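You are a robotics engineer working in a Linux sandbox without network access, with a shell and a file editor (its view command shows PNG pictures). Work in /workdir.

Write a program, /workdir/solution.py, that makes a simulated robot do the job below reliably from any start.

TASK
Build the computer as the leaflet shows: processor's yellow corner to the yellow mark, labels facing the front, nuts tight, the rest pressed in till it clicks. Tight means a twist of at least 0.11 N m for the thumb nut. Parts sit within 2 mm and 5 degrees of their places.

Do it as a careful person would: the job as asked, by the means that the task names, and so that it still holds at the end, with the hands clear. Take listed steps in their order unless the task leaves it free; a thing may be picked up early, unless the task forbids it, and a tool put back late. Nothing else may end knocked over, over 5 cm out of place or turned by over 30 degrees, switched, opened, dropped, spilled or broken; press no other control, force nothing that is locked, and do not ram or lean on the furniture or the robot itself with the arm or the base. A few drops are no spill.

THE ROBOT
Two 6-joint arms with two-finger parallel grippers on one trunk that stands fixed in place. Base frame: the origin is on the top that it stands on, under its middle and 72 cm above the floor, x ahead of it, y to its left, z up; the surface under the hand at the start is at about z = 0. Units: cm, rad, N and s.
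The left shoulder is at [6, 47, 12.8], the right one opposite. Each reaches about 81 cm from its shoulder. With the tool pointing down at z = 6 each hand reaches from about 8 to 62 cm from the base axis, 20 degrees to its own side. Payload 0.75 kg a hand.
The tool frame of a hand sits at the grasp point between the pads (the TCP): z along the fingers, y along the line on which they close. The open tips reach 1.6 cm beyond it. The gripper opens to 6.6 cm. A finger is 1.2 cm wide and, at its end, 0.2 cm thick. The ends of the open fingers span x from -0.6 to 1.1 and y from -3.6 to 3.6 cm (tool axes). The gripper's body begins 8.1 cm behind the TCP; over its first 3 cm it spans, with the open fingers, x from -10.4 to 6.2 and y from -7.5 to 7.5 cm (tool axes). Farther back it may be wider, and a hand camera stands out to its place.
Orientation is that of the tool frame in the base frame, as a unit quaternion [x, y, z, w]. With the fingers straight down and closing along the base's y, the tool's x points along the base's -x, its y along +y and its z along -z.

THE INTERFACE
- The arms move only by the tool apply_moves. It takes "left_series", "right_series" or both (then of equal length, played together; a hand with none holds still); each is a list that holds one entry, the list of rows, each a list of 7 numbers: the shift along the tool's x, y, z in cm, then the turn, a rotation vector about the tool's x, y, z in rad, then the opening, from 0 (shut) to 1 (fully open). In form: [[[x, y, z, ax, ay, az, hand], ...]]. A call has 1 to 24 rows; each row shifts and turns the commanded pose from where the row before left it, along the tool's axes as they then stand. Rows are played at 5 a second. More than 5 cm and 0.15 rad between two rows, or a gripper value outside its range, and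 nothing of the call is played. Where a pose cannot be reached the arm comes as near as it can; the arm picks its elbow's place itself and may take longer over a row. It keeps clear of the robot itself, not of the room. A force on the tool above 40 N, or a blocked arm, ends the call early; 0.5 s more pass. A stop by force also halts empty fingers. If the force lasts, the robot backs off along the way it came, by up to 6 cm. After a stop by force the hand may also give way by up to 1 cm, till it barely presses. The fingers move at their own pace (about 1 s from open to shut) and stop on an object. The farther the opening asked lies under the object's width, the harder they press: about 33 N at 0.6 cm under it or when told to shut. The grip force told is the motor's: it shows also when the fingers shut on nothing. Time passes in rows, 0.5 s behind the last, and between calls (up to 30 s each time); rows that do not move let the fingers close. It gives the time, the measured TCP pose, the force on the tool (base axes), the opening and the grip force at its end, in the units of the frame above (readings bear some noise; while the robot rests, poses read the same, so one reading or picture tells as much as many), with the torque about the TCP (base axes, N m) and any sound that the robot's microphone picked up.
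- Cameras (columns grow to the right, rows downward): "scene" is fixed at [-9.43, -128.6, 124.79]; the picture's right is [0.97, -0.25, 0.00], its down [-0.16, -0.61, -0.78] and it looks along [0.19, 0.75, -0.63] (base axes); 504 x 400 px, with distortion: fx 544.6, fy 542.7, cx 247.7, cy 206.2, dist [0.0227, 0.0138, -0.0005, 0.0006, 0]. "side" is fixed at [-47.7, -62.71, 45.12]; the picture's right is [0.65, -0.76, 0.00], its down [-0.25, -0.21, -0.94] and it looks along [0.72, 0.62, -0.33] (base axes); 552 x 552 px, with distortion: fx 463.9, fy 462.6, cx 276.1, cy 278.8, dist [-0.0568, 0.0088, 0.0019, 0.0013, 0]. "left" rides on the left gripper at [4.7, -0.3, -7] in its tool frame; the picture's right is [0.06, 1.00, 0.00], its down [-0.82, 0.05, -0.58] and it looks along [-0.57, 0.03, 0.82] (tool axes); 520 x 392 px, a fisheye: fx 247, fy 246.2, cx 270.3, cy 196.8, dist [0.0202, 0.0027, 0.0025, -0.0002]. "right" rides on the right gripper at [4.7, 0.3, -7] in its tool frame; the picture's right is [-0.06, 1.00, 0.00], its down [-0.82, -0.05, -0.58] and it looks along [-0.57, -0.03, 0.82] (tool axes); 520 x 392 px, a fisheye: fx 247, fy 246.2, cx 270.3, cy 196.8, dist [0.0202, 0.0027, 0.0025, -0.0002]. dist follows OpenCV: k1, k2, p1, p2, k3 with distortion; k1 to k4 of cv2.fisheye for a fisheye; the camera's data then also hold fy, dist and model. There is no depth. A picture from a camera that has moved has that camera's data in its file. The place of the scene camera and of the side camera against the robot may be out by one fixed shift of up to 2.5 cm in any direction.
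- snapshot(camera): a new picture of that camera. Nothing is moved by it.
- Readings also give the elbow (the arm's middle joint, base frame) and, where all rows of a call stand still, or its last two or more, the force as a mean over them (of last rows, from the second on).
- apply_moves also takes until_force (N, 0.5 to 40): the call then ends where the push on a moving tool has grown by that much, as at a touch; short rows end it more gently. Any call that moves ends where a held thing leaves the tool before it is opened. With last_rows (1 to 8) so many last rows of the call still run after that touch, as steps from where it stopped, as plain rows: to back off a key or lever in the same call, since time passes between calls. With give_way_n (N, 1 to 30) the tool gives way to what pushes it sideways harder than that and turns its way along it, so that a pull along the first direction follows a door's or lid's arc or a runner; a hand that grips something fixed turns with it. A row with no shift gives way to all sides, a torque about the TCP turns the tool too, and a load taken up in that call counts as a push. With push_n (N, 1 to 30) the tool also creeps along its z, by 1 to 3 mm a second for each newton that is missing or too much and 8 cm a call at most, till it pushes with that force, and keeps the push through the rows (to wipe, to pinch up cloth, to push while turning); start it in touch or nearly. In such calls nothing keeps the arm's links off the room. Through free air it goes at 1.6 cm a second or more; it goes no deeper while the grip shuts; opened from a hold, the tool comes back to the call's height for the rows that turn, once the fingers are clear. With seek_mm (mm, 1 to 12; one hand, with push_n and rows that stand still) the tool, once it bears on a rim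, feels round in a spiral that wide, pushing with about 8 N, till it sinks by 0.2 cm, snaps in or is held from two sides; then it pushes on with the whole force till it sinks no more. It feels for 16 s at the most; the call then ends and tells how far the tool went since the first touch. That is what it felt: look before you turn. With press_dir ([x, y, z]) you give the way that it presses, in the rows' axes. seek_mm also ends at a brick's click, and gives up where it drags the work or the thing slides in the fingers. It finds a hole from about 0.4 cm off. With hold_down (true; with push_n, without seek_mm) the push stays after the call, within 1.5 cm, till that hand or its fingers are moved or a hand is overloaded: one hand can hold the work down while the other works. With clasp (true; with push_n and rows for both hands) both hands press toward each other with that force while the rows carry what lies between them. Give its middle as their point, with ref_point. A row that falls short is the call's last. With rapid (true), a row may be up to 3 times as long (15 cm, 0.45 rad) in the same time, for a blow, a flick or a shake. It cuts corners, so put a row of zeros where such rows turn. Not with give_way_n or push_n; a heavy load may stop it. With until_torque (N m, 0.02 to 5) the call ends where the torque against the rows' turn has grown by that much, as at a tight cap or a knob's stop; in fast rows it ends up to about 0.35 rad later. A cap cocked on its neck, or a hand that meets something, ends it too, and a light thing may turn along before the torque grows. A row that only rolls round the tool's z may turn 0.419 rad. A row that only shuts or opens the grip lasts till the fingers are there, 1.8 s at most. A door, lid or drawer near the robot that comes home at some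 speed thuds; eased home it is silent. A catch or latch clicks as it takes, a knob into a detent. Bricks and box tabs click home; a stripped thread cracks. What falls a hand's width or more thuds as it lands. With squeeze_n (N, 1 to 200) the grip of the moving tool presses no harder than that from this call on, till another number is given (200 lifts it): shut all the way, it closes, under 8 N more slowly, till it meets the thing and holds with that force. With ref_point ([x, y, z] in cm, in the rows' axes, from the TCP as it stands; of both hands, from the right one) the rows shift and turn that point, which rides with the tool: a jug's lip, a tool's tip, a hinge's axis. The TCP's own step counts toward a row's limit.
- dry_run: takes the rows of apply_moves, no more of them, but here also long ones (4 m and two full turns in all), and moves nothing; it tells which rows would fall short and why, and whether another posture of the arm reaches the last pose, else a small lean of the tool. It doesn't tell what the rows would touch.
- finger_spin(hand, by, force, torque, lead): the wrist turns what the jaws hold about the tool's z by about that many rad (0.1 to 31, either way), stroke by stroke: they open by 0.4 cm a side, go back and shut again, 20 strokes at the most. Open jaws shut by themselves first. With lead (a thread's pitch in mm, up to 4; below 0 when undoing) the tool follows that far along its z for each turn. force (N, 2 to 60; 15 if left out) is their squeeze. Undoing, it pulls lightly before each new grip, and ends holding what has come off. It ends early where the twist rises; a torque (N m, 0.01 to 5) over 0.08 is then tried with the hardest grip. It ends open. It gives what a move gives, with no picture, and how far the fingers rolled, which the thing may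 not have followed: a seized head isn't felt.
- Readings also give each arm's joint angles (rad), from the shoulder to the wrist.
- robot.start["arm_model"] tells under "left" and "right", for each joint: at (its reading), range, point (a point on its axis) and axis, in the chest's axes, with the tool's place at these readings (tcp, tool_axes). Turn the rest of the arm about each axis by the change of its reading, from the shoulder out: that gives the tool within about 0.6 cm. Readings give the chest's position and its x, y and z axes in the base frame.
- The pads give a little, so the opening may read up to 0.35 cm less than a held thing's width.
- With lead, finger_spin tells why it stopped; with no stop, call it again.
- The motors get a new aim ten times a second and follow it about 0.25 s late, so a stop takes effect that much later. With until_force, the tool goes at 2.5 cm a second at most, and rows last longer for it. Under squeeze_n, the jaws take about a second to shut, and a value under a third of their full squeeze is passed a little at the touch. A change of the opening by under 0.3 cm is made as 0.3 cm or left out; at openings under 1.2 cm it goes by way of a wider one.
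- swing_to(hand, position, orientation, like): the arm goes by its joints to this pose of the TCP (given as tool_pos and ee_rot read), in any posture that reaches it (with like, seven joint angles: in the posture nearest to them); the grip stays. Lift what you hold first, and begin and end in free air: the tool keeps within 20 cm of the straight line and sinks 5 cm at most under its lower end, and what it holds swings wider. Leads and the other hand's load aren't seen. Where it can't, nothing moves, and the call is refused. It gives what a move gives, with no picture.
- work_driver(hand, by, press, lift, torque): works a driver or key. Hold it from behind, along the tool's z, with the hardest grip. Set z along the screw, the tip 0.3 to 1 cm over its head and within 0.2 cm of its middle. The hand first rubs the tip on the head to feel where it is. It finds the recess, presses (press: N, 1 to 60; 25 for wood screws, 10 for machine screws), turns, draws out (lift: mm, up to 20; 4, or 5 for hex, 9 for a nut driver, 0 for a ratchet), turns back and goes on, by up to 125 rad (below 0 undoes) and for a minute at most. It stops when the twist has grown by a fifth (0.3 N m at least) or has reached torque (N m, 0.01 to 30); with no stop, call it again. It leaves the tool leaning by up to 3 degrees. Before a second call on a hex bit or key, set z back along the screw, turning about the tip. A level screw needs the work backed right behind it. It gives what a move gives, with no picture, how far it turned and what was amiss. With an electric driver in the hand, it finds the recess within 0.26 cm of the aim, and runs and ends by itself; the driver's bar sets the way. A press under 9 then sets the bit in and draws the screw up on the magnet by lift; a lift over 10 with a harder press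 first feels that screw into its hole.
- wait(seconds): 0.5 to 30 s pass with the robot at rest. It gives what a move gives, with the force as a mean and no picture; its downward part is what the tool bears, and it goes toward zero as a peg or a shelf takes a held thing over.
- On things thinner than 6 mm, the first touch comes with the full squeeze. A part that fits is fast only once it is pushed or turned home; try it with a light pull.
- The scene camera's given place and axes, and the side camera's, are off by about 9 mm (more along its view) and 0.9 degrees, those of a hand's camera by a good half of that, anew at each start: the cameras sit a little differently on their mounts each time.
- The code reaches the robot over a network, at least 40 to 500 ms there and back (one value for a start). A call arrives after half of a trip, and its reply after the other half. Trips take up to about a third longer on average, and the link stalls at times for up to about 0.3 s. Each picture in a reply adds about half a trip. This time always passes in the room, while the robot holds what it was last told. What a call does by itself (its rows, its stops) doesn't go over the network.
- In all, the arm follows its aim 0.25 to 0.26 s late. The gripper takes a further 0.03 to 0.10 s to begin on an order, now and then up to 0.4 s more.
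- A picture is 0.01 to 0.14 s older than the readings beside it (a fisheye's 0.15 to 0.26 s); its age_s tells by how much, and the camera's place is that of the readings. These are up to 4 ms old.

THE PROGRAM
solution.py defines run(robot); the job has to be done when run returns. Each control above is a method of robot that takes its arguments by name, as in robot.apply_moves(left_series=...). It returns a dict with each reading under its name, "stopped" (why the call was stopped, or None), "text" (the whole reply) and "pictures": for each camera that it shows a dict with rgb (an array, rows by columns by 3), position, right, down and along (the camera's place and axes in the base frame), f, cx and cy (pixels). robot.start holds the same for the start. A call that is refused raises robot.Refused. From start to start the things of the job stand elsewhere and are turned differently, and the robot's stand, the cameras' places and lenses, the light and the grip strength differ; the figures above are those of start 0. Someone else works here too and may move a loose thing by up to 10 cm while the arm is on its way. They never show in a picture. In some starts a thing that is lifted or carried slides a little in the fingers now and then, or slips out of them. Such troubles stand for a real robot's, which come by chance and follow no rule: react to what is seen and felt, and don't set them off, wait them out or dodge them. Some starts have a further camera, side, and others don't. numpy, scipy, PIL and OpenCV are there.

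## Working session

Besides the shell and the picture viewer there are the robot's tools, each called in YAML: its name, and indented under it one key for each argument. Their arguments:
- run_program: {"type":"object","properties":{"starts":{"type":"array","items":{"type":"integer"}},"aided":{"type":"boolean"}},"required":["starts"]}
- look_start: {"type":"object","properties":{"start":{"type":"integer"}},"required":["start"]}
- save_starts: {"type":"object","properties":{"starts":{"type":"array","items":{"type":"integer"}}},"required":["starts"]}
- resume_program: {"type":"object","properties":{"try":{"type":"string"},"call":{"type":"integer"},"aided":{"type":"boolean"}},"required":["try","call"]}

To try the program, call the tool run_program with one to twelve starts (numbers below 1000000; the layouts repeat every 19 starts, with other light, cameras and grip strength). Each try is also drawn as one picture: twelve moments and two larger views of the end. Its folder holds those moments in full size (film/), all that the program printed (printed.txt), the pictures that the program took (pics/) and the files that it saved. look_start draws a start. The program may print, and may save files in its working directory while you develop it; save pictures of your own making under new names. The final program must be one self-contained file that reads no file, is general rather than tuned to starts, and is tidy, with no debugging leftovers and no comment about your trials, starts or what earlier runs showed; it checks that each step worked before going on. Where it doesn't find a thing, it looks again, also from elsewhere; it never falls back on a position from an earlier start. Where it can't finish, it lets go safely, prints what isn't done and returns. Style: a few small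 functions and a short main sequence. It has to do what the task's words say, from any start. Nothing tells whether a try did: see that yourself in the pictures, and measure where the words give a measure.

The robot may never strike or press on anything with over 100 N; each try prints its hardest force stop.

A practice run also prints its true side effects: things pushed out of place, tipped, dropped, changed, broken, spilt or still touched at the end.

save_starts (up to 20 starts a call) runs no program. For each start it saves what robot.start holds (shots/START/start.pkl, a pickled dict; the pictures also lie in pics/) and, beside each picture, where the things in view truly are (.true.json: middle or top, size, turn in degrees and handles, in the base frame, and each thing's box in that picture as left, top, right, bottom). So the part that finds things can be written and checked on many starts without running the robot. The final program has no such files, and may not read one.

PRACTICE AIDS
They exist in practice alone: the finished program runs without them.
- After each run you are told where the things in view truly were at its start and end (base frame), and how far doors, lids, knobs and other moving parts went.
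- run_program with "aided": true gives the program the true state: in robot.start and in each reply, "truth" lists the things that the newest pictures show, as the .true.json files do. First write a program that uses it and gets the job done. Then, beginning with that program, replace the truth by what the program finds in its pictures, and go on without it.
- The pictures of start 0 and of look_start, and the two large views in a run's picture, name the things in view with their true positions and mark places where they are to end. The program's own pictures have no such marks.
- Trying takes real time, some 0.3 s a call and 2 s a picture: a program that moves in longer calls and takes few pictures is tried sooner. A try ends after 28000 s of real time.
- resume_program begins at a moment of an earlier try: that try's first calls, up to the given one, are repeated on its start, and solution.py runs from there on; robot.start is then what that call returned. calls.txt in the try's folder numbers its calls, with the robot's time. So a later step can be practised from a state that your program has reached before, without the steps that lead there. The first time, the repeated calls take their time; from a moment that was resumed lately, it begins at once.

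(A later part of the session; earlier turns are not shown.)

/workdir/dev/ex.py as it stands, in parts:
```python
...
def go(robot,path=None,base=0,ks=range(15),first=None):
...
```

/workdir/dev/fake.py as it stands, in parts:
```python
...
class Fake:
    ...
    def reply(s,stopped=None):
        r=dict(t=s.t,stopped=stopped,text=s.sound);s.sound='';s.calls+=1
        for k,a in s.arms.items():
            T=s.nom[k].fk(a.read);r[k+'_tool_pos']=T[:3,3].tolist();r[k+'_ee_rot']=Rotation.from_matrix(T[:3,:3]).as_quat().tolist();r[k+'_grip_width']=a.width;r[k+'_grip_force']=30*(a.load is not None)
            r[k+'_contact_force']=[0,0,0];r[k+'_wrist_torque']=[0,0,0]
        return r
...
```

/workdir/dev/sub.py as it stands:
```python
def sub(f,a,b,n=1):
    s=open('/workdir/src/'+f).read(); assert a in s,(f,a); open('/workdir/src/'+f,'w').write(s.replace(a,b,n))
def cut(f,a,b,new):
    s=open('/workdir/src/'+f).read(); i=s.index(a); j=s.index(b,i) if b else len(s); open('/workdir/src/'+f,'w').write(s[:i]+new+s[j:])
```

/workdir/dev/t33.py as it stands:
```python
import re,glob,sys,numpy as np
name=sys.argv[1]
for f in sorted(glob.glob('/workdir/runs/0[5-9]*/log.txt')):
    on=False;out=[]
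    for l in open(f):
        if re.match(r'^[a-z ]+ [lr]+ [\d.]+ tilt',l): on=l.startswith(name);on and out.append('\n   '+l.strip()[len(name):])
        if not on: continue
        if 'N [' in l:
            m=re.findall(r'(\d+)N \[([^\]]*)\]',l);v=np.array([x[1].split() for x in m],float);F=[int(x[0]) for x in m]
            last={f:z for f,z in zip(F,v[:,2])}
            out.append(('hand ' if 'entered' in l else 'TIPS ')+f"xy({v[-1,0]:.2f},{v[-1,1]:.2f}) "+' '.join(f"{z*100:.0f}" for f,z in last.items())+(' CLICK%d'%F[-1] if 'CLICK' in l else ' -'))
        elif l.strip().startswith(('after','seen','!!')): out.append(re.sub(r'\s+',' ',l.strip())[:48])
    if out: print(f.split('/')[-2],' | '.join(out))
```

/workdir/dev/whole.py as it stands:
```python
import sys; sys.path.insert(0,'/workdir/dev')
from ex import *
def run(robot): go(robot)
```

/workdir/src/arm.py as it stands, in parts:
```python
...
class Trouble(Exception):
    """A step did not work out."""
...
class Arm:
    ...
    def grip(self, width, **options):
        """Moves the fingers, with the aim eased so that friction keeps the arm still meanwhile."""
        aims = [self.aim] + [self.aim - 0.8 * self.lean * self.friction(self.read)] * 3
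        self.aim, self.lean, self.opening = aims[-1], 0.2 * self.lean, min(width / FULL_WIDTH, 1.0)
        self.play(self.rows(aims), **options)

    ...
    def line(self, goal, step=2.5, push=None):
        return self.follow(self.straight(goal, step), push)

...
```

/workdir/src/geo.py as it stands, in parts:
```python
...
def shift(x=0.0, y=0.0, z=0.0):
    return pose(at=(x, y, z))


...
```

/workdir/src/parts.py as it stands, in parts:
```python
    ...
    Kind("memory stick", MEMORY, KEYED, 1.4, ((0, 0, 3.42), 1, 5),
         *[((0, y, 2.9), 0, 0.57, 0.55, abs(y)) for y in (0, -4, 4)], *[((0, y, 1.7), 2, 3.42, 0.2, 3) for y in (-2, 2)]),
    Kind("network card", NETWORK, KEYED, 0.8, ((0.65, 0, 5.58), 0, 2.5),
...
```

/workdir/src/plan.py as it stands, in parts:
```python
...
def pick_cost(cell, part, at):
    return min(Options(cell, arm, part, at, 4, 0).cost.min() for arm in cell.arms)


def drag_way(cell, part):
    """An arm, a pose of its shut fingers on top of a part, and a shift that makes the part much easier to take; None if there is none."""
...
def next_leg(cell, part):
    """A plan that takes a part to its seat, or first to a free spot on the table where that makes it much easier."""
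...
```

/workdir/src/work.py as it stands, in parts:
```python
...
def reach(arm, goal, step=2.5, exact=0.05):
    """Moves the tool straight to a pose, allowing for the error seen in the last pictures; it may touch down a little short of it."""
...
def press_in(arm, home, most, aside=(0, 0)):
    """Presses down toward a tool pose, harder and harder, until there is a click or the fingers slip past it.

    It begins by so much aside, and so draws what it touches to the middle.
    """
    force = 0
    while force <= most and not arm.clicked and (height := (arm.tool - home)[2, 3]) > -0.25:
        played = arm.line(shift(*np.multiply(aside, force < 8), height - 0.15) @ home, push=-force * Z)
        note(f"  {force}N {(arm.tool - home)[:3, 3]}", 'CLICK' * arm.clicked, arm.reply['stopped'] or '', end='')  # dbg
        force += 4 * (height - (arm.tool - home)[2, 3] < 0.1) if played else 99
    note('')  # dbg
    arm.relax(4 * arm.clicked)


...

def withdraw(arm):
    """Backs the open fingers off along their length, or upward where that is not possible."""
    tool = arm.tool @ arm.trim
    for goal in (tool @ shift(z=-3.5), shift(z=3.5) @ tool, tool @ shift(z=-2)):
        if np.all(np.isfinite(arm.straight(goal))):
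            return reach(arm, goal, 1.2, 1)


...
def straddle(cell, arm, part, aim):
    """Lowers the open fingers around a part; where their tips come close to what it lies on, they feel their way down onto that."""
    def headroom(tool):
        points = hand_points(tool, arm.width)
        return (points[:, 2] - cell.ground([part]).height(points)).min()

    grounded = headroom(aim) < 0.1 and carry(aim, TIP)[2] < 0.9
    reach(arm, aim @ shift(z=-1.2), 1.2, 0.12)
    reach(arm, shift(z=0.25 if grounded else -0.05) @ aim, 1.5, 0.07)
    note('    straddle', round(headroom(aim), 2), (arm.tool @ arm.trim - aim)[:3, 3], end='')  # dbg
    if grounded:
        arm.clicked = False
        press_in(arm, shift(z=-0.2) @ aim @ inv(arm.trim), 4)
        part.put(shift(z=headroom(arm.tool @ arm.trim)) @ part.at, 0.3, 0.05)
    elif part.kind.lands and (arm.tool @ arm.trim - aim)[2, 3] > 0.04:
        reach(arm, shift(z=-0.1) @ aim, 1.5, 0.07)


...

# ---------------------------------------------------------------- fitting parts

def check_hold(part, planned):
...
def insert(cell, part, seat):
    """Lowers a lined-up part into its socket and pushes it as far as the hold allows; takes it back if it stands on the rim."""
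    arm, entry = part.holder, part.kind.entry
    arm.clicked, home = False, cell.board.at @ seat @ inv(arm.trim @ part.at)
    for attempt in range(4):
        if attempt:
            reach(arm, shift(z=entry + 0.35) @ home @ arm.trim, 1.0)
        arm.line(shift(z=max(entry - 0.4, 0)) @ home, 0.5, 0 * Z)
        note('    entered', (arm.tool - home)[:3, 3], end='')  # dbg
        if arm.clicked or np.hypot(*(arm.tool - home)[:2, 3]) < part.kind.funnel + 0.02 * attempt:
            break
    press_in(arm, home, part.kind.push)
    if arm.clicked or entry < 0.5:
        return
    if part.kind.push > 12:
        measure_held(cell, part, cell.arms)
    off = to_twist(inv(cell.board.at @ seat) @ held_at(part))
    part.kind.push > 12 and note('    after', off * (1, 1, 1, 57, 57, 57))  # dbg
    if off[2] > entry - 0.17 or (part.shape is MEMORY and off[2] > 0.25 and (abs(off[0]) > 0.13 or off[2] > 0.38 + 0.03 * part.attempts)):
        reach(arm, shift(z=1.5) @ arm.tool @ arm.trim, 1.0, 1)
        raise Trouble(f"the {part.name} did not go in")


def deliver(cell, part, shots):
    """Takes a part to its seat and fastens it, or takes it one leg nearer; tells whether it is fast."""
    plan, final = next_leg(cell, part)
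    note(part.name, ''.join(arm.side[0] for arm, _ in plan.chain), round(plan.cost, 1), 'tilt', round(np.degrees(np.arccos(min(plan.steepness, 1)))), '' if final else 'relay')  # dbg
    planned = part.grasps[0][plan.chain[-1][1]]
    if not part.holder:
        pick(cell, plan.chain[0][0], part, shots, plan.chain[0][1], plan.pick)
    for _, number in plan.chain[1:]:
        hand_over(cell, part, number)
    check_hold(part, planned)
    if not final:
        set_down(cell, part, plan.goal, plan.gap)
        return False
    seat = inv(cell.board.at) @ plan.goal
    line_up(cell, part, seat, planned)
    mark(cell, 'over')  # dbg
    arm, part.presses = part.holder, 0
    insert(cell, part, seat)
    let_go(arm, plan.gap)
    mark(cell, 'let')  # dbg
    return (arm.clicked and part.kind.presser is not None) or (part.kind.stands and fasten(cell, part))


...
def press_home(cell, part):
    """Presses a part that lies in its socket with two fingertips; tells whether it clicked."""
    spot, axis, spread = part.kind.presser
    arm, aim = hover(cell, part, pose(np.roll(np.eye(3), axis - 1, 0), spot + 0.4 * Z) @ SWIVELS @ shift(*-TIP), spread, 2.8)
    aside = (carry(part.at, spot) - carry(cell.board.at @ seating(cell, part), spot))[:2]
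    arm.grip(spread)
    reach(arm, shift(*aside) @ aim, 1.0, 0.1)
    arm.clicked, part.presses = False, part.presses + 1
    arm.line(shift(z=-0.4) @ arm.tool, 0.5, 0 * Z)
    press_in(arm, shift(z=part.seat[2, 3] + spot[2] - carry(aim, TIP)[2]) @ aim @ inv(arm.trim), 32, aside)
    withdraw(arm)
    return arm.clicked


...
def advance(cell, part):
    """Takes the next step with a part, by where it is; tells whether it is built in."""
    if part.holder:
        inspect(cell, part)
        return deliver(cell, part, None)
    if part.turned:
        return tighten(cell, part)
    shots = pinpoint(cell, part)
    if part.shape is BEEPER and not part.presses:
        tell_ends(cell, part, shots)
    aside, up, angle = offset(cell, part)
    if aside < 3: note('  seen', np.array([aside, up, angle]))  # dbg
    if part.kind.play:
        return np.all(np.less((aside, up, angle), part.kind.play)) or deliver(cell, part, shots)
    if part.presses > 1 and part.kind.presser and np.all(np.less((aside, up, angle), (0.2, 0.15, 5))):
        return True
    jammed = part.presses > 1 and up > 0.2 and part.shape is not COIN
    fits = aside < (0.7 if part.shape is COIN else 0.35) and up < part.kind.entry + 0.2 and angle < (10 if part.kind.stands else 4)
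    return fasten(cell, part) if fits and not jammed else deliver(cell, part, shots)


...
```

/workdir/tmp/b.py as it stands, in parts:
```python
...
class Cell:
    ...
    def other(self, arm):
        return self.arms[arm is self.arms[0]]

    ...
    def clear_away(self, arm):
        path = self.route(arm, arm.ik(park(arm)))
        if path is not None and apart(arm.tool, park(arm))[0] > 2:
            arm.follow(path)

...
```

```bash
cd /workdir/dev; cat > e.py <<'EOF'
from sub import *
sub('work.py','''# ---------------------------------------------------------------- fitting parts
''','''def drag(cell, part, arm, tool, move):
    """Slides a part along the table, under the shut fingertips."""
    cell.clear_away(cell.other(arm))
    arm.grip(0)
    cell.go(arm, arm.ik(shift(z=3) @ tool))
    reach(arm, shift(z=0.5) @ tool, 1.0, 0.2)
    for goal, step in ((tool, 0.3), (shift(*move) @ tool, 0.7)):
        arm.line(shift(z=-0.1) @ goal, step, -4 * Z)
        note('    dragged', (arm.tool - goal)[:3, 3], arm.reply[arm.side + '_contact_force'])  # dbg
    withdraw(arm)
    part.put(shift(*move) @ part.at, 1, 0.2)


def make_room(cell, part):
    """Drags a part free that lies too tightly to be taken well, once the others of its step have had their turn; tells whether it did."""
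    if part.holder or (part.at[2, 2] > 0.8 and not part.kind.stands) or pick_cost(cell, part, part.at) < 7:
        return False
    if part.attempts == 1:
        raise Trouble(f"the {part.name} lies too tightly")
    if way := drag_way(cell, part):
        drag(cell, part, *way)
    return bool(way)


# ---------------------------------------------------------------- fitting parts
''')
sub('work.py','''    plan, final = next_leg(cell, part)
''','''    if make_room(cell, part):
        return False
    plan, final = next_leg(cell, part)
''')
sub('work.py','''    if off[2] > entry - 0.17 or (part.shape is MEMORY and off[2] > 0.25 and (abs(off[0]) > 0.13 or off[2] > 0.38 + 0.03 * part.attempts)):''',
'''    if off[2] > entry - 0.17 or (part.shape is MEMORY and (part.attempts < 6 or abs(off[0]) > 0.13)):''')
sub('parts.py','for y in (-2, 2)]),','for y in (-2, 2)], push=28),')
sub('work.py','''    """Presses down toward a tool pose, harder and harder, until there is a click or the fingers slip past it.
''','''    """Presses down toward a tool pose, harder and harder, until there is a click or the fingers slip past it or aside.
''')
sub('work.py','''    while force <= most and not arm.clicked and (height := (arm.tool - home)[2, 3]) > -0.25:
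''','''    while force <= most and not arm.clicked and (height := (arm.tool - home)[2, 3]) > -0.25:
        if force > 4 and np.hypot(*(arm.tool - home)[:2, 3]) > 0.35 + np.hypot(*aside) * part_of_it:
            break
'''.replace(' * part_of_it',' / 2'))
sub('work.py','''    """Presses a part that lies in its socket with two fingertips; tells whether it clicked."""''','''    """Presses a part that lies in its socket with two fingertips; tells whether it clicked, and cannot have done so leaning."""''')
sub('work.py','''    arm.clicked, part.presses = False, part.presses + 1
''','''    arm.clicked = False
''')
sub('work.py','''    withdraw(arm)
    return arm.clicked
''','''    withdraw(arm)
    part.presses += 1 + arm.clicked
    return arm.clicked and part.kind.stands
''')
sub('work.py','''np.all(np.less((aside, up, angle), (0.2, 0.15, 5))):''','''np.all(np.less((aside, up, angle), (0.2, 0.15, 5) if part.kind.stands else (0.3, 0.2, 4))):''')
EOF
python e.py; grep -n "presses" ../src/*.py | cut -c1-200; cat > ../solution.py <<'EOF'
import sys; sys.path.insert(0,'/workdir/dev')
from ex import *
def run(robot):
    go(robot,ks=[9,10,11,12] if os.getcwd().endswith('104') or os.getcwd().endswith('97') else [9,10,11,12])
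EOF
```

```text
../src/parts.py:67:        self.attempts = self.presses = self.turned = 0
../src/work.py:318:    arm, part.presses = part.holder, 0
../src/work.py:355:    part.presses += 1 + arm.clicked
../src/work.py:459:    if part.shape is BEEPER and not part.presses:
../src/work.py:465:    if part.presses > 1 and part.kind.presser and np.all(np.less((aside, up, angle), (0.2, 0.15, 5) if part.kind.stands else (0.3, 0.2, 4))):
../src/work.py:467:    jammed = part.presses > 1 and up > 0.2 and part.shape is not COIN
```

```bash
cd /workdir/dev; cat > e.py <<'EOF'
from sub import *
sub('work.py','if force > 4 and np.hypot','if force > 8 and np.hypot')
EOF
python e.py; cp whole.py ../solution.py
```

```text
(no output)
```

run_program:
  starts: [104,97,95,89]

```text
start 104: the program ran to its end; ended at 2848 s after 1621 calls; force stops 0; side effects: none; picture: runs/061_start104/film.png
truly, at the start (base frame, cm): processor middle [27.2, -24.0, 1.5], turned -9.0 degrees; heat sink middle [11.2, -28.2, 1.7], turned -90.0 degrees; thumb nut middle [33.1, -21.8, 2.6], turned -89.0 degrees; thumb nut middle [33.2, -25.3, 2.6], turned -89.0 degrees; thumb nut middle [33.3, -28.8, 2.6], turned -89.0 degrees; thumb nut middle [33.4, -32.3, 2.6], turned -89.0 degrees; cooling fan middle [46.6, -39.1, 1.2], turned -88.0 degrees; memory stick middle [33.5, 35.2, 2.3], turned 33.0 degrees; memory stick middle [36.0, 31.4, 2.3], turned 33.0 degrees; graphics card middle [28.0, 43.7, 4.1], turned -57.0 degrees; network card middle [47.1, 5.5, 0.4], turned 88.0 degrees; disk drive middle [37.5, -36.2, 5.6], turned -89.0 degrees; disk drive middle [42.1, -36.1, 5.6], turned -89.0 degrees; coin cell middle [27.2, -28.8, 1.5], turned -89.0 degrees; beeper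 middle [15.1, 0.2, 0.6], turned -128.0 degrees; mainboard frame middle [33.8, 4.0, 2.5], turned -90.0 degrees
truly, at the end (base frame, cm): processor middle [35.5, 3.7, 2.5], turned -91.0 degrees; heat sink middle [35.4, 3.8, 4.4], turned 89.0 degrees; thumb nut middle [38.6, 8.3, 5.3], turned 75.0 degrees; thumb nut middle [32.4, -0.9, 5.3], turned -142.0 degrees; thumb nut middle [32.6, 8.5, 5.3], turned 32.0 degrees; thumb nut middle [38.4, -1.1, 5.3], turned 9.0 degrees; cooling fan middle [35.4, 3.8, 6.5], turned 179.0 degrees; memory stick middle [25.8, 4.3, 3.9], turned -91.0 degrees; memory stick middle [28.0, 4.3, 3.9], turned -91.0 degrees; graphics card middle [35.9, 13.4, 5.9], turned -91.0 degrees; network card middle [39.7, 17.3, 5.5], turned -92.0 degrees; disk drive middle [29.4, -7.9, 6.6], turned -91.0 degrees; disk drive middle [37.4, -8.0, 6.6], turned -91.0 degrees; coin cell middle [27.3, 15.9, 2.4], turned -125.0 degrees; beeper middle [25.9, 12.9, 2.6], turned 142.0 degrees; card holder middle [31.8, 37.6, 1.3], turned -57.0 degrees
unseen []
thumb nut: trying again, as the thumb nut slipped from the fingers
thumb nut: trying again, as the thumb nut was missed
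thumb nut: trying again, as the thumb nut was missed
thumb nut: trying again, as the board has been moved
memory stick: trying again, as the memory stick did not go in
network card: trying again, as the network card lies too tightly
real 1254

start 97: the program ran to its end; ended at 2752 s after 1557 calls; force stops 0; side effects: none; picture: runs/061_start97/film.png
truly, at the start (base frame, cm): processor middle [28.3, -21.1, 1.5], turned -9.0 degrees; heat sink middle [44.1, -20.7, 2.3], turned -76.0 degrees; thumb nut middle [34.2, -19.0, 2.6], turned -89.0 degrees; thumb nut middle [34.3, -22.5, 2.6], turned -89.0 degrees; thumb nut middle [34.3, -26.0, 2.6], turned -89.0 degrees; thumb nut middle [34.3, -29.5, 2.6], turned -89.0 degrees; cooling fan middle [14.3, -18.0, 0.8], turned 150.0 degrees; memory stick middle [26.5, 33.7, 2.3], turned -10.0 degrees; memory stick middle [25.7, 29.3, 2.3], turned -10.0 degrees; graphics card middle [28.3, 43.7, 4.1], turned -100.0 degrees; network card middle [47.1, 13.7, 0.4], turned 90.0 degrees; disk drive middle [38.4, -33.5, 5.6], turned -89.0 degrees; disk drive middle [43.0, -33.5, 5.6], turned -89.0 degrees; coin cell middle [28.2, -25.9, 1.5], turned -89.0 degrees; beeper middle [11.7, -31.3, 0.6], turned -145.0 degrees; mainboard frame middle [33.8, 4.0, 2.5], turned -90.0 degrees
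truly, at the end (base frame, cm): processor middle [35.3, 4.9, 2.5], turned -90.0 degrees; heat sink middle [35.2, 5.0, 4.4], turned 90.0 degrees; thumb nut middle [38.3, 9.6, 5.3], turned 43.0 degrees; thumb nut middle [32.3, 0.2, 5.3], turned -137.0 degrees; thumb nut middle [32.3, 9.6, 5.3], turned 4.0 degrees; thumb nut middle [38.3, 0.2, 5.3], turned -88.0 degrees; cooling fan middle [35.2, 5.0, 6.5], turned 0.0 degrees; memory stick middle [25.7, 5.4, 4.0], turned -90.0 degrees; memory stick middle [27.9, 5.4, 4.0], turned -90.0 degrees; graphics card middle [35.6, 14.7, 5.9], turned -90.0 degrees; network card middle [39.3, 18.5, 5.5], turned -90.0 degrees; disk drive middle [29.4, -6.7, 6.6], turned -90.0 degrees; disk drive middle [37.4, -6.8, 6.6], turned -90.0 degrees; coin cell middle [27.0, 17.0, 2.4], turned -41.0 degrees; beeper middle [25.6, 14.0, 2.6], turned 20.0 degrees; card holder middle [26.9, 36.6, 1.3], turned -101.0 degrees
unseen []
real 1193

start 95: the program ran to its end; ended at 3162 s after 1620 calls; force stops 0; side effects: none; picture: runs/061_start95/film.png
truly, at the start (base frame, cm): processor middle [23.2, -18.5, 1.5], turned -13.0 degrees; heat sink middle [45.1, -31.8, 1.8], turned -60.0 degrees; thumb nut middle [29.3, -16.8, 2.6], turned -93.0 degrees; thumb nut middle [29.2, -20.3, 2.6], turned -93.0 degrees; thumb nut middle [29.0, -23.8, 2.6], turned -93.0 degrees; thumb nut middle [28.8, -27.3, 2.6], turned -93.0 degrees; cooling fan middle [9.3, -20.4, 0.8], turned -150.0 degrees; memory stick middle [27.7, 35.4, 2.3], turned 0.0 degrees; memory stick middle [27.7, 30.9, 2.3], turned 0.0 degrees; graphics card middle [27.7, 45.5, 4.1], turned -90.0 degrees; network card middle [24.3, 41.4, 1.7], turned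 160.0 degrees; disk drive middle [32.6, -31.5, 5.6], turned -93.0 degrees; disk drive middle [37.2, -31.7, 5.6], turned -93.0 degrees; coin cell middle [22.9, -23.3, 1.5], turned -93.0 degrees; beeper middle [14.6, -30.2, 0.6], turned 24.0 degrees; mainboard frame middle [28.8, 4.0, 2.5], turned -90.0 degrees
truly, at the end (base frame, cm): processor middle [30.5, 4.9, 2.5], turned -90.0 degrees; heat sink middle [30.5, 4.9, 4.4], turned -89.0 degrees; thumb nut middle [33.4, 9.6, 5.3], turned -5.0 degrees; thumb nut middle [27.5, 0.1, 5.3], turned 176.0 degrees; thumb nut middle [27.4, 9.5, 5.3], turned 81.0 degrees; thumb nut middle [33.5, 0.2, 5.3], turned -18.0 degrees; cooling fan middle [30.5, 4.9, 6.5], turned 0.0 degrees; memory stick middle [20.9, 5.2, 3.9], turned -90.0 degrees; memory stick middle [23.0, 5.2, 3.9], turned -90.0 degrees; graphics card middle [30.6, 14.6, 5.9], turned -90.0 degrees; network card middle [34.3, 18.5, 5.5], turned -90.0 degrees; disk drive middle [24.7, -6.9, 6.6], turned -90.0 degrees; disk drive middle [32.7, -6.8, 6.6], turned -90.0 degrees; coin cell middle [22.0, 16.8, 2.4], turned 158.0 degrees; beeper middle [20.6, 13.8, 2.6], turned -109.0 degrees; card holder middle [27.7, 38.4, 1.3], turned -91.0 degrees
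unseen []
coin cell: trying again, as the left arm was stopped: stopped in row 7 (left hand): the held thing left the tool; the commanded pose is now the measured one
network card: trying again, as the network card lies too tightly
graphics card: trying again, as no free way for the left arm
graphics card: trying again, as no free way for the left arm
real 1322

start 89: the program ran to its end; ended at 3033 s after 1658 calls; force stops 0; side effects: none; picture: runs/061_start89/film.png
truly, at the start (base frame, cm): processor middle [20.3, -19.3, 1.5], turned -10.0 degrees; heat sink middle [34.0, -21.8, 2.3], turned -87.0 degrees; thumb nut middle [26.3, -17.3, 2.6], turned -90.0 degrees; thumb nut middle [26.3, -20.8, 2.6], turned -90.0 degrees; thumb nut middle [26.3, -24.3, 2.6], turned -90.0 degrees; thumb nut middle [26.3, -27.8, 2.6], turned -90.0 degrees; cooling fan middle [35.0, -45.5, 0.8], turned 108.0 degrees; memory stick middle [29.0, 30.2, 2.3], turned -6.0 degrees; memory stick middle [28.5, 25.7, 2.3], turned -6.0 degrees; graphics card middle [30.1, 40.2, 4.1], turned -96.0 degrees; network card middle [27.5, 45.8, 0.5], turned 147.0 degrees; disk drive middle [30.3, -31.8, 5.6], turned -90.0 degrees; disk drive middle [34.9, -31.8, 5.6], turned -90.0 degrees; coin cell middle [20.2, -24.1, 1.5], turned -90.0 degrees; beeper middle [25.7, -40.8, 0.6], turned -36.0 degrees; mainboard frame middle [33.8, 4.0, 2.5], turned -90.0 degrees
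truly, at the end (base frame, cm): processor middle [35.3, 4.4, 2.5], turned -91.0 degrees; heat sink middle [35.3, 4.4, 4.4], turned 90.0 degrees; thumb nut middle [38.4, 9.1, 5.3], turned 16.0 degrees; thumb nut middle [32.2, -0.3, 5.3], turned -76.0 degrees; thumb nut middle [32.4, 9.1, 5.3], turned 21.0 degrees; thumb nut middle [38.2, -0.3, 5.3], turned -26.0 degrees; cooling fan middle [35.3, 4.4, 6.5], turned 0.0 degrees; memory stick middle [25.7, 4.9, 3.9], turned -91.0 degrees; memory stick middle [27.9, 4.9, 4.0], turned -91.0 degrees; graphics card middle [35.6, 14.1, 5.9], turned -91.0 degrees; network card middle [39.4, 18.0, 5.5], turned -91.0 degrees; disk drive middle [29.3, -7.2, 6.6], turned -91.0 degrees; disk drive middle [37.3, -7.3, 6.6], turned -91.0 degrees; coin cell middle [27.1, 16.5, 2.4], turned 74.0 degrees; beeper middle [25.6, 13.5, 2.6], turned -14.0 degrees; card holder middle [29.2, 33.0, 1.3], turned -97.0 degrees
unseen []
processor: trying again, as the right arm was stopped: stopped in row 11 (right hand): the held thing left the tool; the commanded pose is now the measured one
memory stick: trying again, as the memory stick did not go in
memory stick: trying again, as the memory stick did not go in
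network card: trying again, as the network card lies too tightly
drive: trying again, as the drive has slid in the fingers
real 1338
```

```bash
cd /workdir; sed -n '/@in3/,/@in7/p' runs/061_start104/log.txt | grep -v "refined\|merits" | sed 's/  */ /g' | cut -c1-420; for r in 104 97; do sed -n '/@in10/,/@in11/p' runs/061_start$r/log.txt | grep -E "drag|network|seen|!!" | cut -c1-200; done
```

```text
@in3 353
thumb nut r 0.5 tilt 10 
 straddle 1.1 [ 0.06 -0.01 -0.02] carrier tray 86 0.92
 held 27 35 [-0.01 -0.14 2.68] [-0.54 -0.04 -0. ]
 carrier board 476 0.63
 lined 2 [-0.02 -0.01 0.05] [ 0. -0.1 -0.1]
@over4 402
 entered [ 0.01 -0.02 0.51] 0N [ 0. -0.02 0.52] 4N [ 0.01 -0.02 0.51] 8N [ 0.01 -0.03 0.51] 
@let4 409
 carrier board 501 0.81
 lean 3.1 j3 0.77
 5.7 1.66 -0.25 ## ['stopped in row 5 (left hand): the held thing left the tool; the commanded pose is now the measured one'] [37.83 -0.13 8.74] [-0.96 0.8 0.79 -0.07 1.52 -1.36]
 7.2* 0.00 0.14!! the thumb nut slipped from the fingers ['', '']
@trouble4 437
 carrier board 475 0.83
 lean 3.0 j3 0.81
 12.9 1.66 0.12 18.6 1.66 -0.07 24.2 1.68 -0.15 29.9 1.66 -0.38 ## off left [ 1.57 1.79 -0.55] [-0.41 -5.5 0.87 0. -6.78 9.67]
 ## ['stopped in row 3 (left hand): the held thing left the tool; the commanded pose is now the measured one'] [38.6 1.25 8.15] [-0.94 0.79 0.83 -0.05 1.51 -2.85]
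!! the thumb nut was missed ['', '']
@trouble4b 487
 carrier board 485 0.48
 lean 3.0 j3 0.8
!! the thumb nut was missed ['', '']
@trouble4c 507
 carrier board 470 0.32
 moved [ 0.01 -1.26 0.03 0. 0. -0. ] 0.68
!! the board has been moved ['', '']
@trouble4d 511
 carrier board 402 0.65
 lean 3.0 j3 0.78
 35.6 1.66 0.15 38.4* 1.63 0.24 twists [0.08 0.1 0.08 0.11 0.12 0.15 0.16 0.2 0.26] 1.65
 twists [0.15 0.12 0.12 0.2 0.16 0.14 0.12 0.1 0.16] 1.66
@in4 565
thumb nut r 1.2 tilt 20 
 straddle 2.63 [-0.05 0.03 -0.13] carrier tray 72 0.86
 held 28 57 [ 0. -0.07 2.74] [ 0. 0.01 -0. ]
 carrier board 794 0.68
 held 17 30 [ 0.01 -0.07 2.74] [ 0.12 0.01 -0. ]
 lined 3 [-0.03 0.02 -0.22] [-0.2 0.1 0.1]
@over5 621
 entered [0.07 0.02 0.7 ] 0N [0.04 0.05 0.64] 4N [-0. 0.06 0.36] 4N [-0.01 0.06 0.36] 8N [-0. 0.05 0.36] 
@let5 629
 carrier board 467 0.59
 lean 0.0 j3 1.44
 5.7 1.66 -0.22 11.4 1.68 -0.23 17.1 1.66 -0.25 22.8 1.66 -0.25 28.5 1.66 -0.15 34.2 1.66 -0.15 38.2* 1.65 -0.12 twists [0.08 0.11 0.15 0.21 0.18 0.13 0.14 0.1 0.17] 1.65
 twists [0.12 0.11 0.11 0.14 0.14 0.24 0.13 0.09 0.15] 1.65
@in5 715
thumb nut r 0.1 tilt 0 
 straddle 2.77 [-0.06 -0.03 -0.07] carrier tray 100 0.95
 held 27 42 [-0. -0.01 2.77] [-0.76 -0.05 0.01]
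 carrier board 759 0.66
 lined 1 [-0.04 0.04 0.02] [ 0.2 0.1 -0.1]
@over6 760
 entered [-0.04 -0.05 0.47] 0N [-0.05 -0.04 0.48] 4N [-0.04 -0.05 0.47] 8N [-0.04 -0.05 0.47] 
@let6 767
 carrier board 380 0.68
 lean 3.0 j3 1.07
 5.7 1.66 -0.25 11.4 1.66 -0.28 17.1 1.66 0.13 22.7 1.66 0.25 28.4 1.66 -0.17 34.1 1.66 -0.10 38.4* 1.66 -0.06 twists [0.19 0.21 0.23 0.16 0.12 0.16 0.13 0.23 0.29] 1.65
 twists [0.18 0.13 0.18 0.18 0.21 0.14 0.16 0.17 0.15] 1.66
@in6 857
thumb nut r 0.0 tilt 0 relay
 straddle 2.77 [-0.01 -0.03 -0.02] carrier tray 71 0.9
 held 28 41 [-0. 0.01 2.79] [-0.36 -0. -0. ]
thumb nut l 0.0 tilt 0 
 straddle 2.77 [ 0.05 0.03 -0.1 ] held 44 45 [-0. 0.04 2.67] [ 0.92 0.04 -0.01]
 carrier board 629 0.58
 held 6 22 [-0. 0.04 2.67] [ 0.9 0.03 -0.01]
 held 10 25 [-0. 0.05 2.66] [ 0.85 0.03 -0.01]
 lined 2 [-0.01 -0.06 0.07] [ 0. -0.1 0.1]
@over7 934
 entered [-0.01 -0.03 0.79] 0N [0.06 0.09 0.37] 0N [0.05 0.09 0.37] 4N [0.05 0.09 0.37] 8N [0.05 0.09 0.36] 
@let7 942
 carrier board 541 0.72
 lean 0.1 j3 1.22
 5.7 1.66 -0.17 11.3 1.66 -0.13 17.0 1.66 -0.11 22.7 1.66 0.03 28.4 1.66 -0.00 34.0 1.66 0.01 38.2* 1.65 0.02 twists [0.13 0.1 0.06 0.09 0.2 0.21 0.23 0.02 0.14] 1.65
 twists [0.14 0.21 0.17 0.04 0.12 0.16 0.13 0.21 0.17] 1.65
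@in7 1026
!! the network card lies too tightly ['', '']
    drag [ 0. 14.  0.] 1.4204785202252352 1.2034138075881164 [-0.09 -0.15 -0.98]
    dragged [-0.14  0.08 -0.06] [6.7, -4.6, 12.7]
    dragged [-0.23  0.3  -0.74] [15.0, -7.9, -2.4]
    drag [ 0. 10.  0.] 1.0121874706609724 0.7654648701224603 [-0.15 -0.09 -0.98]
    dragged [-0.06  0.1  -0.04] [15.4, -11.0, 6.1]
    dragged [-0.31  0.36 -1.07] [16.4, -8.7, -4.1]
network card lrl 21.4 tilt 0 
network card lrl 19.6 tilt 0 
```

```bash
cd /workdir; sed -n '/@in10/,/@in12/p' runs/061_start95/log.txt | sed 's/  */ /g' | cut -c1-260; sed -n '/@in0/,/@in1 /p' runs/061_start95/log.txt | sed 's/  */ /g' | cut -c1-200; ls runs/061_start95 | grep -v ck; cd dev; python t33.py "memory stick" | tail -15 | cut -c1-250;  python t33.py "fan" | tail -16 | cut -c1-250
```

```text
@in10 1264
 merits [419, 370]
 refined ['141/199', '153/185']
!! the network card lies too tightly ['', '']
@trouble11 1272
 merits [1217, 1209]
 refined ['270/307', '216/269']
graphics card l 0.3 tilt 10 
 refined ['269/306', '217/269', '305/309']
 straddle 3.52 [ 0.01 -0.01 -0.09] carrier rack 50 0.98
 held 237 263 [0.46 0.71 4.08] [ 0.17 -0.17 0.24]
 carrier board 347 0.43
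 lined 2 [ 0.04 -0.01 0.06] [-0.1 -0.1 -0. ]
@over12 1317
 entered [0. 0.02 0.59] 0N [ 0. -0.01 0.56] 4N [ 0.03 -0.01 0.56] 8N [-0.02 -0.05 0.38] 8N [-0.04 -0.05 0.14] 8N [-0.04 -0.06 0.03] CLICK 
 POP
@let12 1326
 refined ['173/244', '124/198']
 seen [0.07 0.05 8.11]
graphics card l 0.1 tilt 0 
!! no free way for the left arm ['', '']
@trouble12 1334
 refined ['186/216', '184/210']
 seen [0.08 0.04 8.14]
graphics card l 0.1 tilt 0 
!! no free way for the left arm ['', '']
@trouble12b 1344
 refined ['167/200', '199/240']
 seen [0.07 0.05 7.98]
graphics card l 1.6 tilt 0 
 refined ['165/200', '202/239', '241/267']
 straddle 3.61 [ 0.03 -0.03 -0.05] held 196 233 [0.69 0.71 4.15] [ 0.16 0.3 -0.06]
 carrier board 723 0.6
 lined 2 [-0.06 0.02 0.09] [0. 0.1 0. ]
@over12b 1382
 entered [-0.1 0.06 0.57] 0N [-0.08 0.07 0.52] 4N [-0.06 0.1 0.3 ] 4N [0.01 0.02 0.15] 4N [-0.01 0.03 0.12] 8N [-0.01 0.04 0.13] 12N [-0. 0.03 0.12] 16N [-0.05 0.02 0.03] CLICK 
@let12b 1393
@in12 1393
@in0 158
 merits [35, 46, 46]
 refined ['27/40', '42/44']
coin cell r 3.1 tilt 0 relay
 refined ['26/40', '46/48', '46/52']
 straddle 0.62 [-0.03 -0.03 -0.17] held 44 53 [-0. -0.01 -0.18] [ 0.52 -0.01 0.01]
 refined ['44/46', '45/47']
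coin cell l 11.5 tilt 0 
 refined ['45/47', '46/49', '46/58']
 straddle -0.05 [-0.04 -0.07 0.3 ] 0N [-0.01 0.1 0.45] 4N [-0.01 0.18 0.33] 4N [-0. 0.21 0.28] 
 held 43 54 [ 0.01 -0.23 0.22] [-1.1 0.05 -0.01]
 ## ['stopped in row 7 (left hand): the held thing left the tool; the commanded pose is now the measured one'] [15.96 -6.52 9.53] [-1.39 0.75 0.85 -0.03 1.53 -1.74]
 ## off left [ -5.46 -23.31 3.7 ] [0. 0. 0. 0. 0. 0.]
!! the left arm was stopped: stopped in row 7 (left hand): the held thing left the tool; the commanded pose is now the measured one ['stopped in row 7 (left hand): the held thing left the tool; the co
@trouble1 222
 refined ['0/42', '0/48']
 merits [-1, -1, -1]
 carrier board 1555 0.83
 carrier tray 312 0.9
 carrier rack 74 0.85
 refined ['0/39', '0/45']
 merits [-1, -1, -1]
 carrier board 379 0.85
 carrier tray 159 0.97
 carrier rack 9 0.78
 refined ['41/43', '35/40']
coin cell l 11.5 tilt 0 
 refined ['37/44', '35/40', '48/52']
 straddle -0.06 [0.08 0.02 0.16] 0N [ 0.03 -0.09 0.29] 4N [ 0.03 -0.09 0.29] 
 held 41 50 [-0. 0.03 0.09] [-1.5 -0.02 -0.03]
 carrier board 652 0.7
 lined 2 [0.04 0.02 0.02] [ 0.1 -0. 0.1]
@over1 312
 entered [0.09 0.08 0.27] entered [0.09 0.14 0.28] entered [0.1 0.1 0.29] entered [0.1 0.09 0.26]
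@let1 330
 carrier board 284 0.85
 0N [-0.09 0.01 0.16] 4N [-0.08 0. 0.15] 8N [-0.1 -0.02 0.06] CLICK 
@in1 344
calls.txt
data.pkl
film
film.png
log.txt
pics
printed.txt
solution.py
061_start104 
    l 0.0 tilt 0 | hand xy(0.05,0.02) 96 66 49 38 37 35 34 27 - | after [ 0.09 0.03 0.36 -0.08 -0.03 0.11] | !! the memory stick did not go in ['', ''] | 
    l 0.0 tilt 0 | hand xy(-0.06,-0.02) 97 68 53 43 6 CLICK16 | 
    l 0.4 tilt 0 | hand xy(-0.04,0.02) 119 53 53 47 35 34 35 -28 CLICK28 | !! the network card lies too tightly ['', '']
061_start89 
    l 0.0 tilt 0 | hand xy(0.01,-0.08) 99 66 61 18 CLICK12 | 
    l 0.4 tilt 0 | hand xy(0.00,0.05) 98 89 55 45 32 32 32 4 - | after [ 0. 0.01 0.27 -0.2 0.33 -0.07] | !! the memory stick did not go in ['', ''] | 
    l 1.9 tilt 0 | hand xy(0.04,0.04) 115 80 52 37 36 36 35 34 - | after [ 0.07 -0.02 0.31 -0.23 -0.01 0.29] | !! the memory stick did not go in ['', ''] | 
    l 1.7 tilt 0 | hand xy(-0.04,0.01) 94 74 48 38 -0 CLICK16 | !! the network card lies too tightly ['', '']
061_start95 
    l 0.1 tilt 0 | hand xy(-0.02,0.03) 84 78 36 34 20 -13 CLICK20 | 
    l 0.7 tilt 10 | hand xy(0.06,0.00) 83 47 45 43 -7 CLICK16 | !! the network card lies too tightly ['', '']
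061_start97 
    l 0.1 tilt 0 | hand xy(-0.02,0.02) 97 81 57 22 CLICK12 | 
    l 0.6 tilt 0 | hand xy(-0.01,-0.01) 87 47 33 8 CLICK12
060_start81 
    r 1.7 tilt 10 | hand xy(0.02,0.06) 16 14 14 14 14 3 CLICK20
060_start83 
    r 1.8 tilt 10 | hand xy(0.03,0.08) 17 18 16 14 13 14 3 CLICK24
060_start84 
    r 2.4 tilt 10 | hand xy(-0.12,0.10) 18 18 17 15 16 7 CLICK20
060_start85 
    r 2.3 tilt 10 | hand xy(0.02,-0.03) 18 18 17 17 17 6 CLICK20
061_start104 
    r 1.9 tilt 10 | hand xy(0.05,0.09) 13 14 13 13 12 5 CLICK20
061_start89 
    r 1.5 tilt 10 | hand xy(0.00,0.03) 14 13 13 11 10 10 9 8 9 - | TIPS xy(0.09,0.01) 10 9 8 7 6 -1 CLICK20
061_start95 
    r 1.1 tilt 10 | hand xy(0.02,-0.00) 35 18 17 15 15 4 CLICK20
061_start97 
    r 2.3 tilt 10 | hand xy(-0.01,0.05) 17 17 16 15 13 14 8 CLICK24
```

```bash
cd /workdir/dev; cat t14.py; python t14.py 061_start104 420 436 left | cut -c1-220; echo; python t14.py 061_start104 466 507 left | cut -c1-220
```

```text
from lab import *
np.set_printoptions(linewidth=250,suppress=True,precision=2)
D=pickle.load(open('/workdir/runs/'+sys.argv[1]+'/data.pkl','rb'));a,b=map(int,sys.argv[2:4]);s=sys.argv[4]
for i in range(a,b):
    n,k,r=D['log'][i-1]
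    if 't' not in r: continue
    rows=np.array(k.get(s+'_series',[[[0]*7]])[0]);J=np.array(r[s+'_joint angles'])
    print(i,len(rows),rows.sum(0)[[0,1,2,5]],''.join(a[0] for a in k if 'series' not in a),np.array(r[s+'_tool_pos']),(J[[1,3,5]]*1e3).round().astype(int),np.array(r[s+'_contact_force']).round().astype(int),r[s+'_wrist_torque'][2],r[s+'_grip_width'],(r['stopped'] or '')[14:60])
420 3 [-0.16 -0.21  0.6  -0.  ]  [38.34  0.6  10.04] [ 813  730 1566] [-6  6 -5] 0.01 3.1 
421 1 [0. 0. 0. 0.]  [38.34  0.59 10.07] [ 812  728 1566] [-5  7 -5] -0.01 3.1 
422 3 [-0.08  0.02  0.87 -0.01]  [38.3   0.61  8.6 ] [ 812  780 1517] [ 17 -23   2] -0.03 3.1 
423 3 [-0.06 -0.06  0.54  0.  ] s [38.37  0.69  8.59] [ 810  782 1517] [ 10 -14   1] -0.03 1.69 
424 2 [-0.24 -0.06  0.57 -0.  ]  [38.37  0.7   8.59] [ 806  789 1511] [ 6 -7  3] -0.01 1.68 
425 15 [0.  0.  0.  5.7] u [38.08  0.89  8.57] [ 799  803 1513] [-3  3  2] 0.06 1.66 
426 2 [-0.18  0.07 -0.41 -0.01]  [38.08  0.89  8.58] [ 799  803 1515] [ 3 -5  0] 0.01 1.66 
427 3 [ 0.    0.   -0.01  0.  ]  [38.08  0.89  8.59] [ 799  803 1515] [ 2 -3  1] -0.03 3.08 
428 15 [ 0.    0.    0.   -5.69]  [38.05  0.89  8.81] [ 799  796 1522] [-2  3 -1] -0.02 3.08 
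429 2 [ 0.56 -0.2   0.34 -0.  ]  [38.5   0.41  8.96] [ 808  775 1508] [ 5 -7  3] 0.01 3.08 
430 2 [-0.43  0.17  0.49  0.01]  [38.26  0.75  8.4 ] [ 808  791 1511] [ 5 -6  4] 0.03 3.08 
431 2 [ 0.32  0.   -0.44  0.  ]  [38.32  0.68  8.67] [ 808  784 1515] [-9 14 -3] -0.02 3.08 
432 2 [ 0.15  0.02 -0.   -0.01]  [38.33  0.49  8.97] [ 808  773 1517] [-8 11 -1] -0.03 3.08 
433 3 [-0.09 -0.07 -0.53  0.  ] s [38.37  0.44  8.94] [ 808  775 1511] [-5  7  0] 0.04 1.63 
434 2 [-0.18  0.02  0.62 -0.  ]  [38.39  0.42  8.93] [ 805  784 1504] [ 6 -8  5] 0.01 1.63 
435 15 [0.  0.  0.  5.7] u [37.15 -0.09  8.91] [ 803  787 1515] [-4  6 -2] 0.01 0.0  5 (left hand): the held thing left the tool; 

466 3 [-0.03 -0.01  0.    0.  ]  [38.11  0.96  8.45] [ 759  883 1436] [ 5 -6  1] 0.02 3.08 
467 15 [ 0.    0.    0.   -5.69]  [38.1   1.01  8.25] [ 757  890 1431] [ 12 -15   2] -0.03 3.08 
468 3 [-0.01  0.    0.    0.  ] s [38.14  1.06  8.26] [ 757  892 1433] [  7 -11   1] -0.04 1.69 
469 2 [-0.31 -0.04  0.77 -0.  ]  [38.14  1.06  8.25] [ 754  897 1428] [-5  6  0] -0.02 1.69 
470 15 [0.  0.  0.  5.7] u [38.1   1.03  8.17] [ 754  902 1421] [  9 -14   8] 0.0 1.66 
471 2 [ 0.2   0.14 -0.5  -0.  ]  [38.09  1.04  8.17] [ 752  902 1419] [-3  4  0] -0.03 1.66 
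472 3 [-0.02 -0.   -0.    0.  ]  [38.1   1.03  8.19] [ 752  902 1421] [ 1 -2 -1] 0.03 3.08 
473 15 [ 0.   0.   0.  -5.7]  [39.7   2.84  7.86] [ 750  915 1433] [-2 10  0] -0.37 3.08 
474 4 [0.28 0.14 0.16 0.01]  [39.77  2.66  7.92] [ 789  843 1494] [-16  30  -7] -0.23 3.04 
475 4 [ 0.88  2.12 -0.31  0.01]  [37.4   0.06  8.7 ] [ 792  813 1489] [-8 14 -3] -0.03 3.1 
476 3 [-0.5  -0.97 -0.83  0.01]  [37.45  0.15  8.52] [ 787  827 1477] [ 14 -19   1] 0.03 3.08 
477 3 [-0.34 -1.02  0.87 -0.01]  [38.02  0.59  8.84] [ 787  817 1491] [-6  8 -2] 0.01 3.08 
478 2 [-0.35 -0.26  0.5  -0.01]  [38.15  0.86  8.36] [ 789  831 1482] [ 4 -5  4] -0.03 3.08 
479 3 [ 0.17  0.14 -0.65  0.01] s [37.92  1.27  8.3 ] [ 787  834 1503] [ 3 -5  3] 0.01 0.0  3 (left hand): the held thing left the tool; 
480 3 [ 0.03  0.03 -0.13  0.  ]  [37.88  1.08  8.31] [ 787  834 1497] [ 2 -1  0] 0.02 3.1 
481 2 [ 0.68 -0.31 -0.28 -0.01]  [38.18  0.64  8.82] [ 787  820 1485] [-8 10 -3] -0.02 3.1 
482 2 [-0.57 -0.05  0.9  -0.  ]  [38.14  0.93  8.21] [ 787  838 1478] [ 4 -5  3] -0.02 3.1 
483 2 [ 0.24  0.06 -0.39  0.  ]  [38.21  0.85  8.61] [ 791  819 1492] [-13  17  -3] 0.02 3.1 
484 3 [ 0.03  0.06 -0.55 -0.  ] s [37.97  0.64  8.5 ] [ 792  820 1491] [  8 -11   4] -0.02 1.54 
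485 3 [ 0.01  0.01 -0.11 -0.  ]  [38.08  0.72  8.51] [ 791  820 1491] [ 4 -6 -1] -0.04 3.13 
486 3 [ 0.    0.   -0.02 -0.  ] s [38.09  0.73  8.52] [ 791  820 1491] [ 4 -5 -1] -0.03 3.13 
487 4 [ 0.26  0.48 -4.37  0.01]  [37.91  0.8  12.09] [ 780  721 1597] [ 1  0 -6] 0.04 3.13 
488 24 [-3.3  -0.06 -2.82  2.36]  [36.74  2.38 16.53] [ 672  768 1648] [-6  8 -2] 0.04 3.13 
489 24 [-0.67  1.1   4.92  2.82]  [37.96  0.86 11.53] [ 775  750 1571] [-9 12 -1] -0.02 3.13 
490 5 [0.18 0.08 0.63 0.35]  [38.1   0.68 10.85] [ 791  744 1566] [-9 12 -2] 0.01 3.13 
491 3 [-0.15  0.12 -0.43  0.  ]  [38.15  0.63 10.71] [ 791  747 1557] [  9 -14   3] -0.04 6.6 
492 1 [0 0 0 0] s [38.14  0.64 10.71] [ 791  749 1557] [ 10 -12   4] 0.01 6.6 
494 3 [-0.03  0.02 -0.09  0.  ]  [38.07  0.67 10.5 ] [ 791  756 1552] [ 10 -14   1] -0.03 3.1 
495 14 [ 0.    0.    0.   -5.53]  [38.12  0.65 10.62] [ 789  752 1555] [ 10 -15   2] 0.0 3.1 
496 2 [-0.03 -0.41  1.21 -0.01]  [38.36  0.76 10.26] [ 794  756 1548] [-12  14  -3] 0.01 3.1 
497 3 [-0.02  0.1  -0.44  0.  ]  [38.3   0.76 10.18] [ 796  756 1548] [  8 -12   4] -0.02 3.1 
498 1 [ 0.  0.  0. -0.]  [38.3   0.76 10.17] [ 796  757 1548] [  8 -10   3] -0.01 3.1 
499 3 [-0.28  0.17  2.01  0.  ]  [38.09  0.96  7.87] [ 796  833 1485] [ 10 -15   2] -0.02 3.1 
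500 2 [ 0.25 -0.08 -0.87  0.  ]  [38.21  0.8   8.42] [ 796  815 1494] [-4  5 -4] 0.04 3.1 
501 3 [-0.16 -0.09  0.36 -0.  ] s [37.96  0.64  8.44] [ 796  815 1494] [  6 -11   1] 0.04 1.54 
502 3 [-0.03 -0.02  0.07 -0.  ]  [38.15  0.81  8.4 ] [ 796  817 1494] [-6  9 -3] -0.01 3.13 
503 2 [ 0.06 -0.22 -0.58 -0.  ]  [38.31  0.88  8.45] [ 796  815 1494] [  8 -10  -1] 0.02 3.13 
504 3 [-0.1   0.16  0.5   0.  ] s [37.94  0.67  8.4 ] [ 794  819 1494] [ 12 -18   5] -0.02 1.48 
505 3 [-0.02  0.03  0.1   0.  ]  [38.13  0.81  8.31] [ 792  822 1491] [ 10 -14   3] -0.03 3.08 
506 3 [-0.    0.01  0.02  0.  ] s [38.13  0.82  8.32] [ 792  822 1489] [ 2 -3  0] 0.0 3.08 
```

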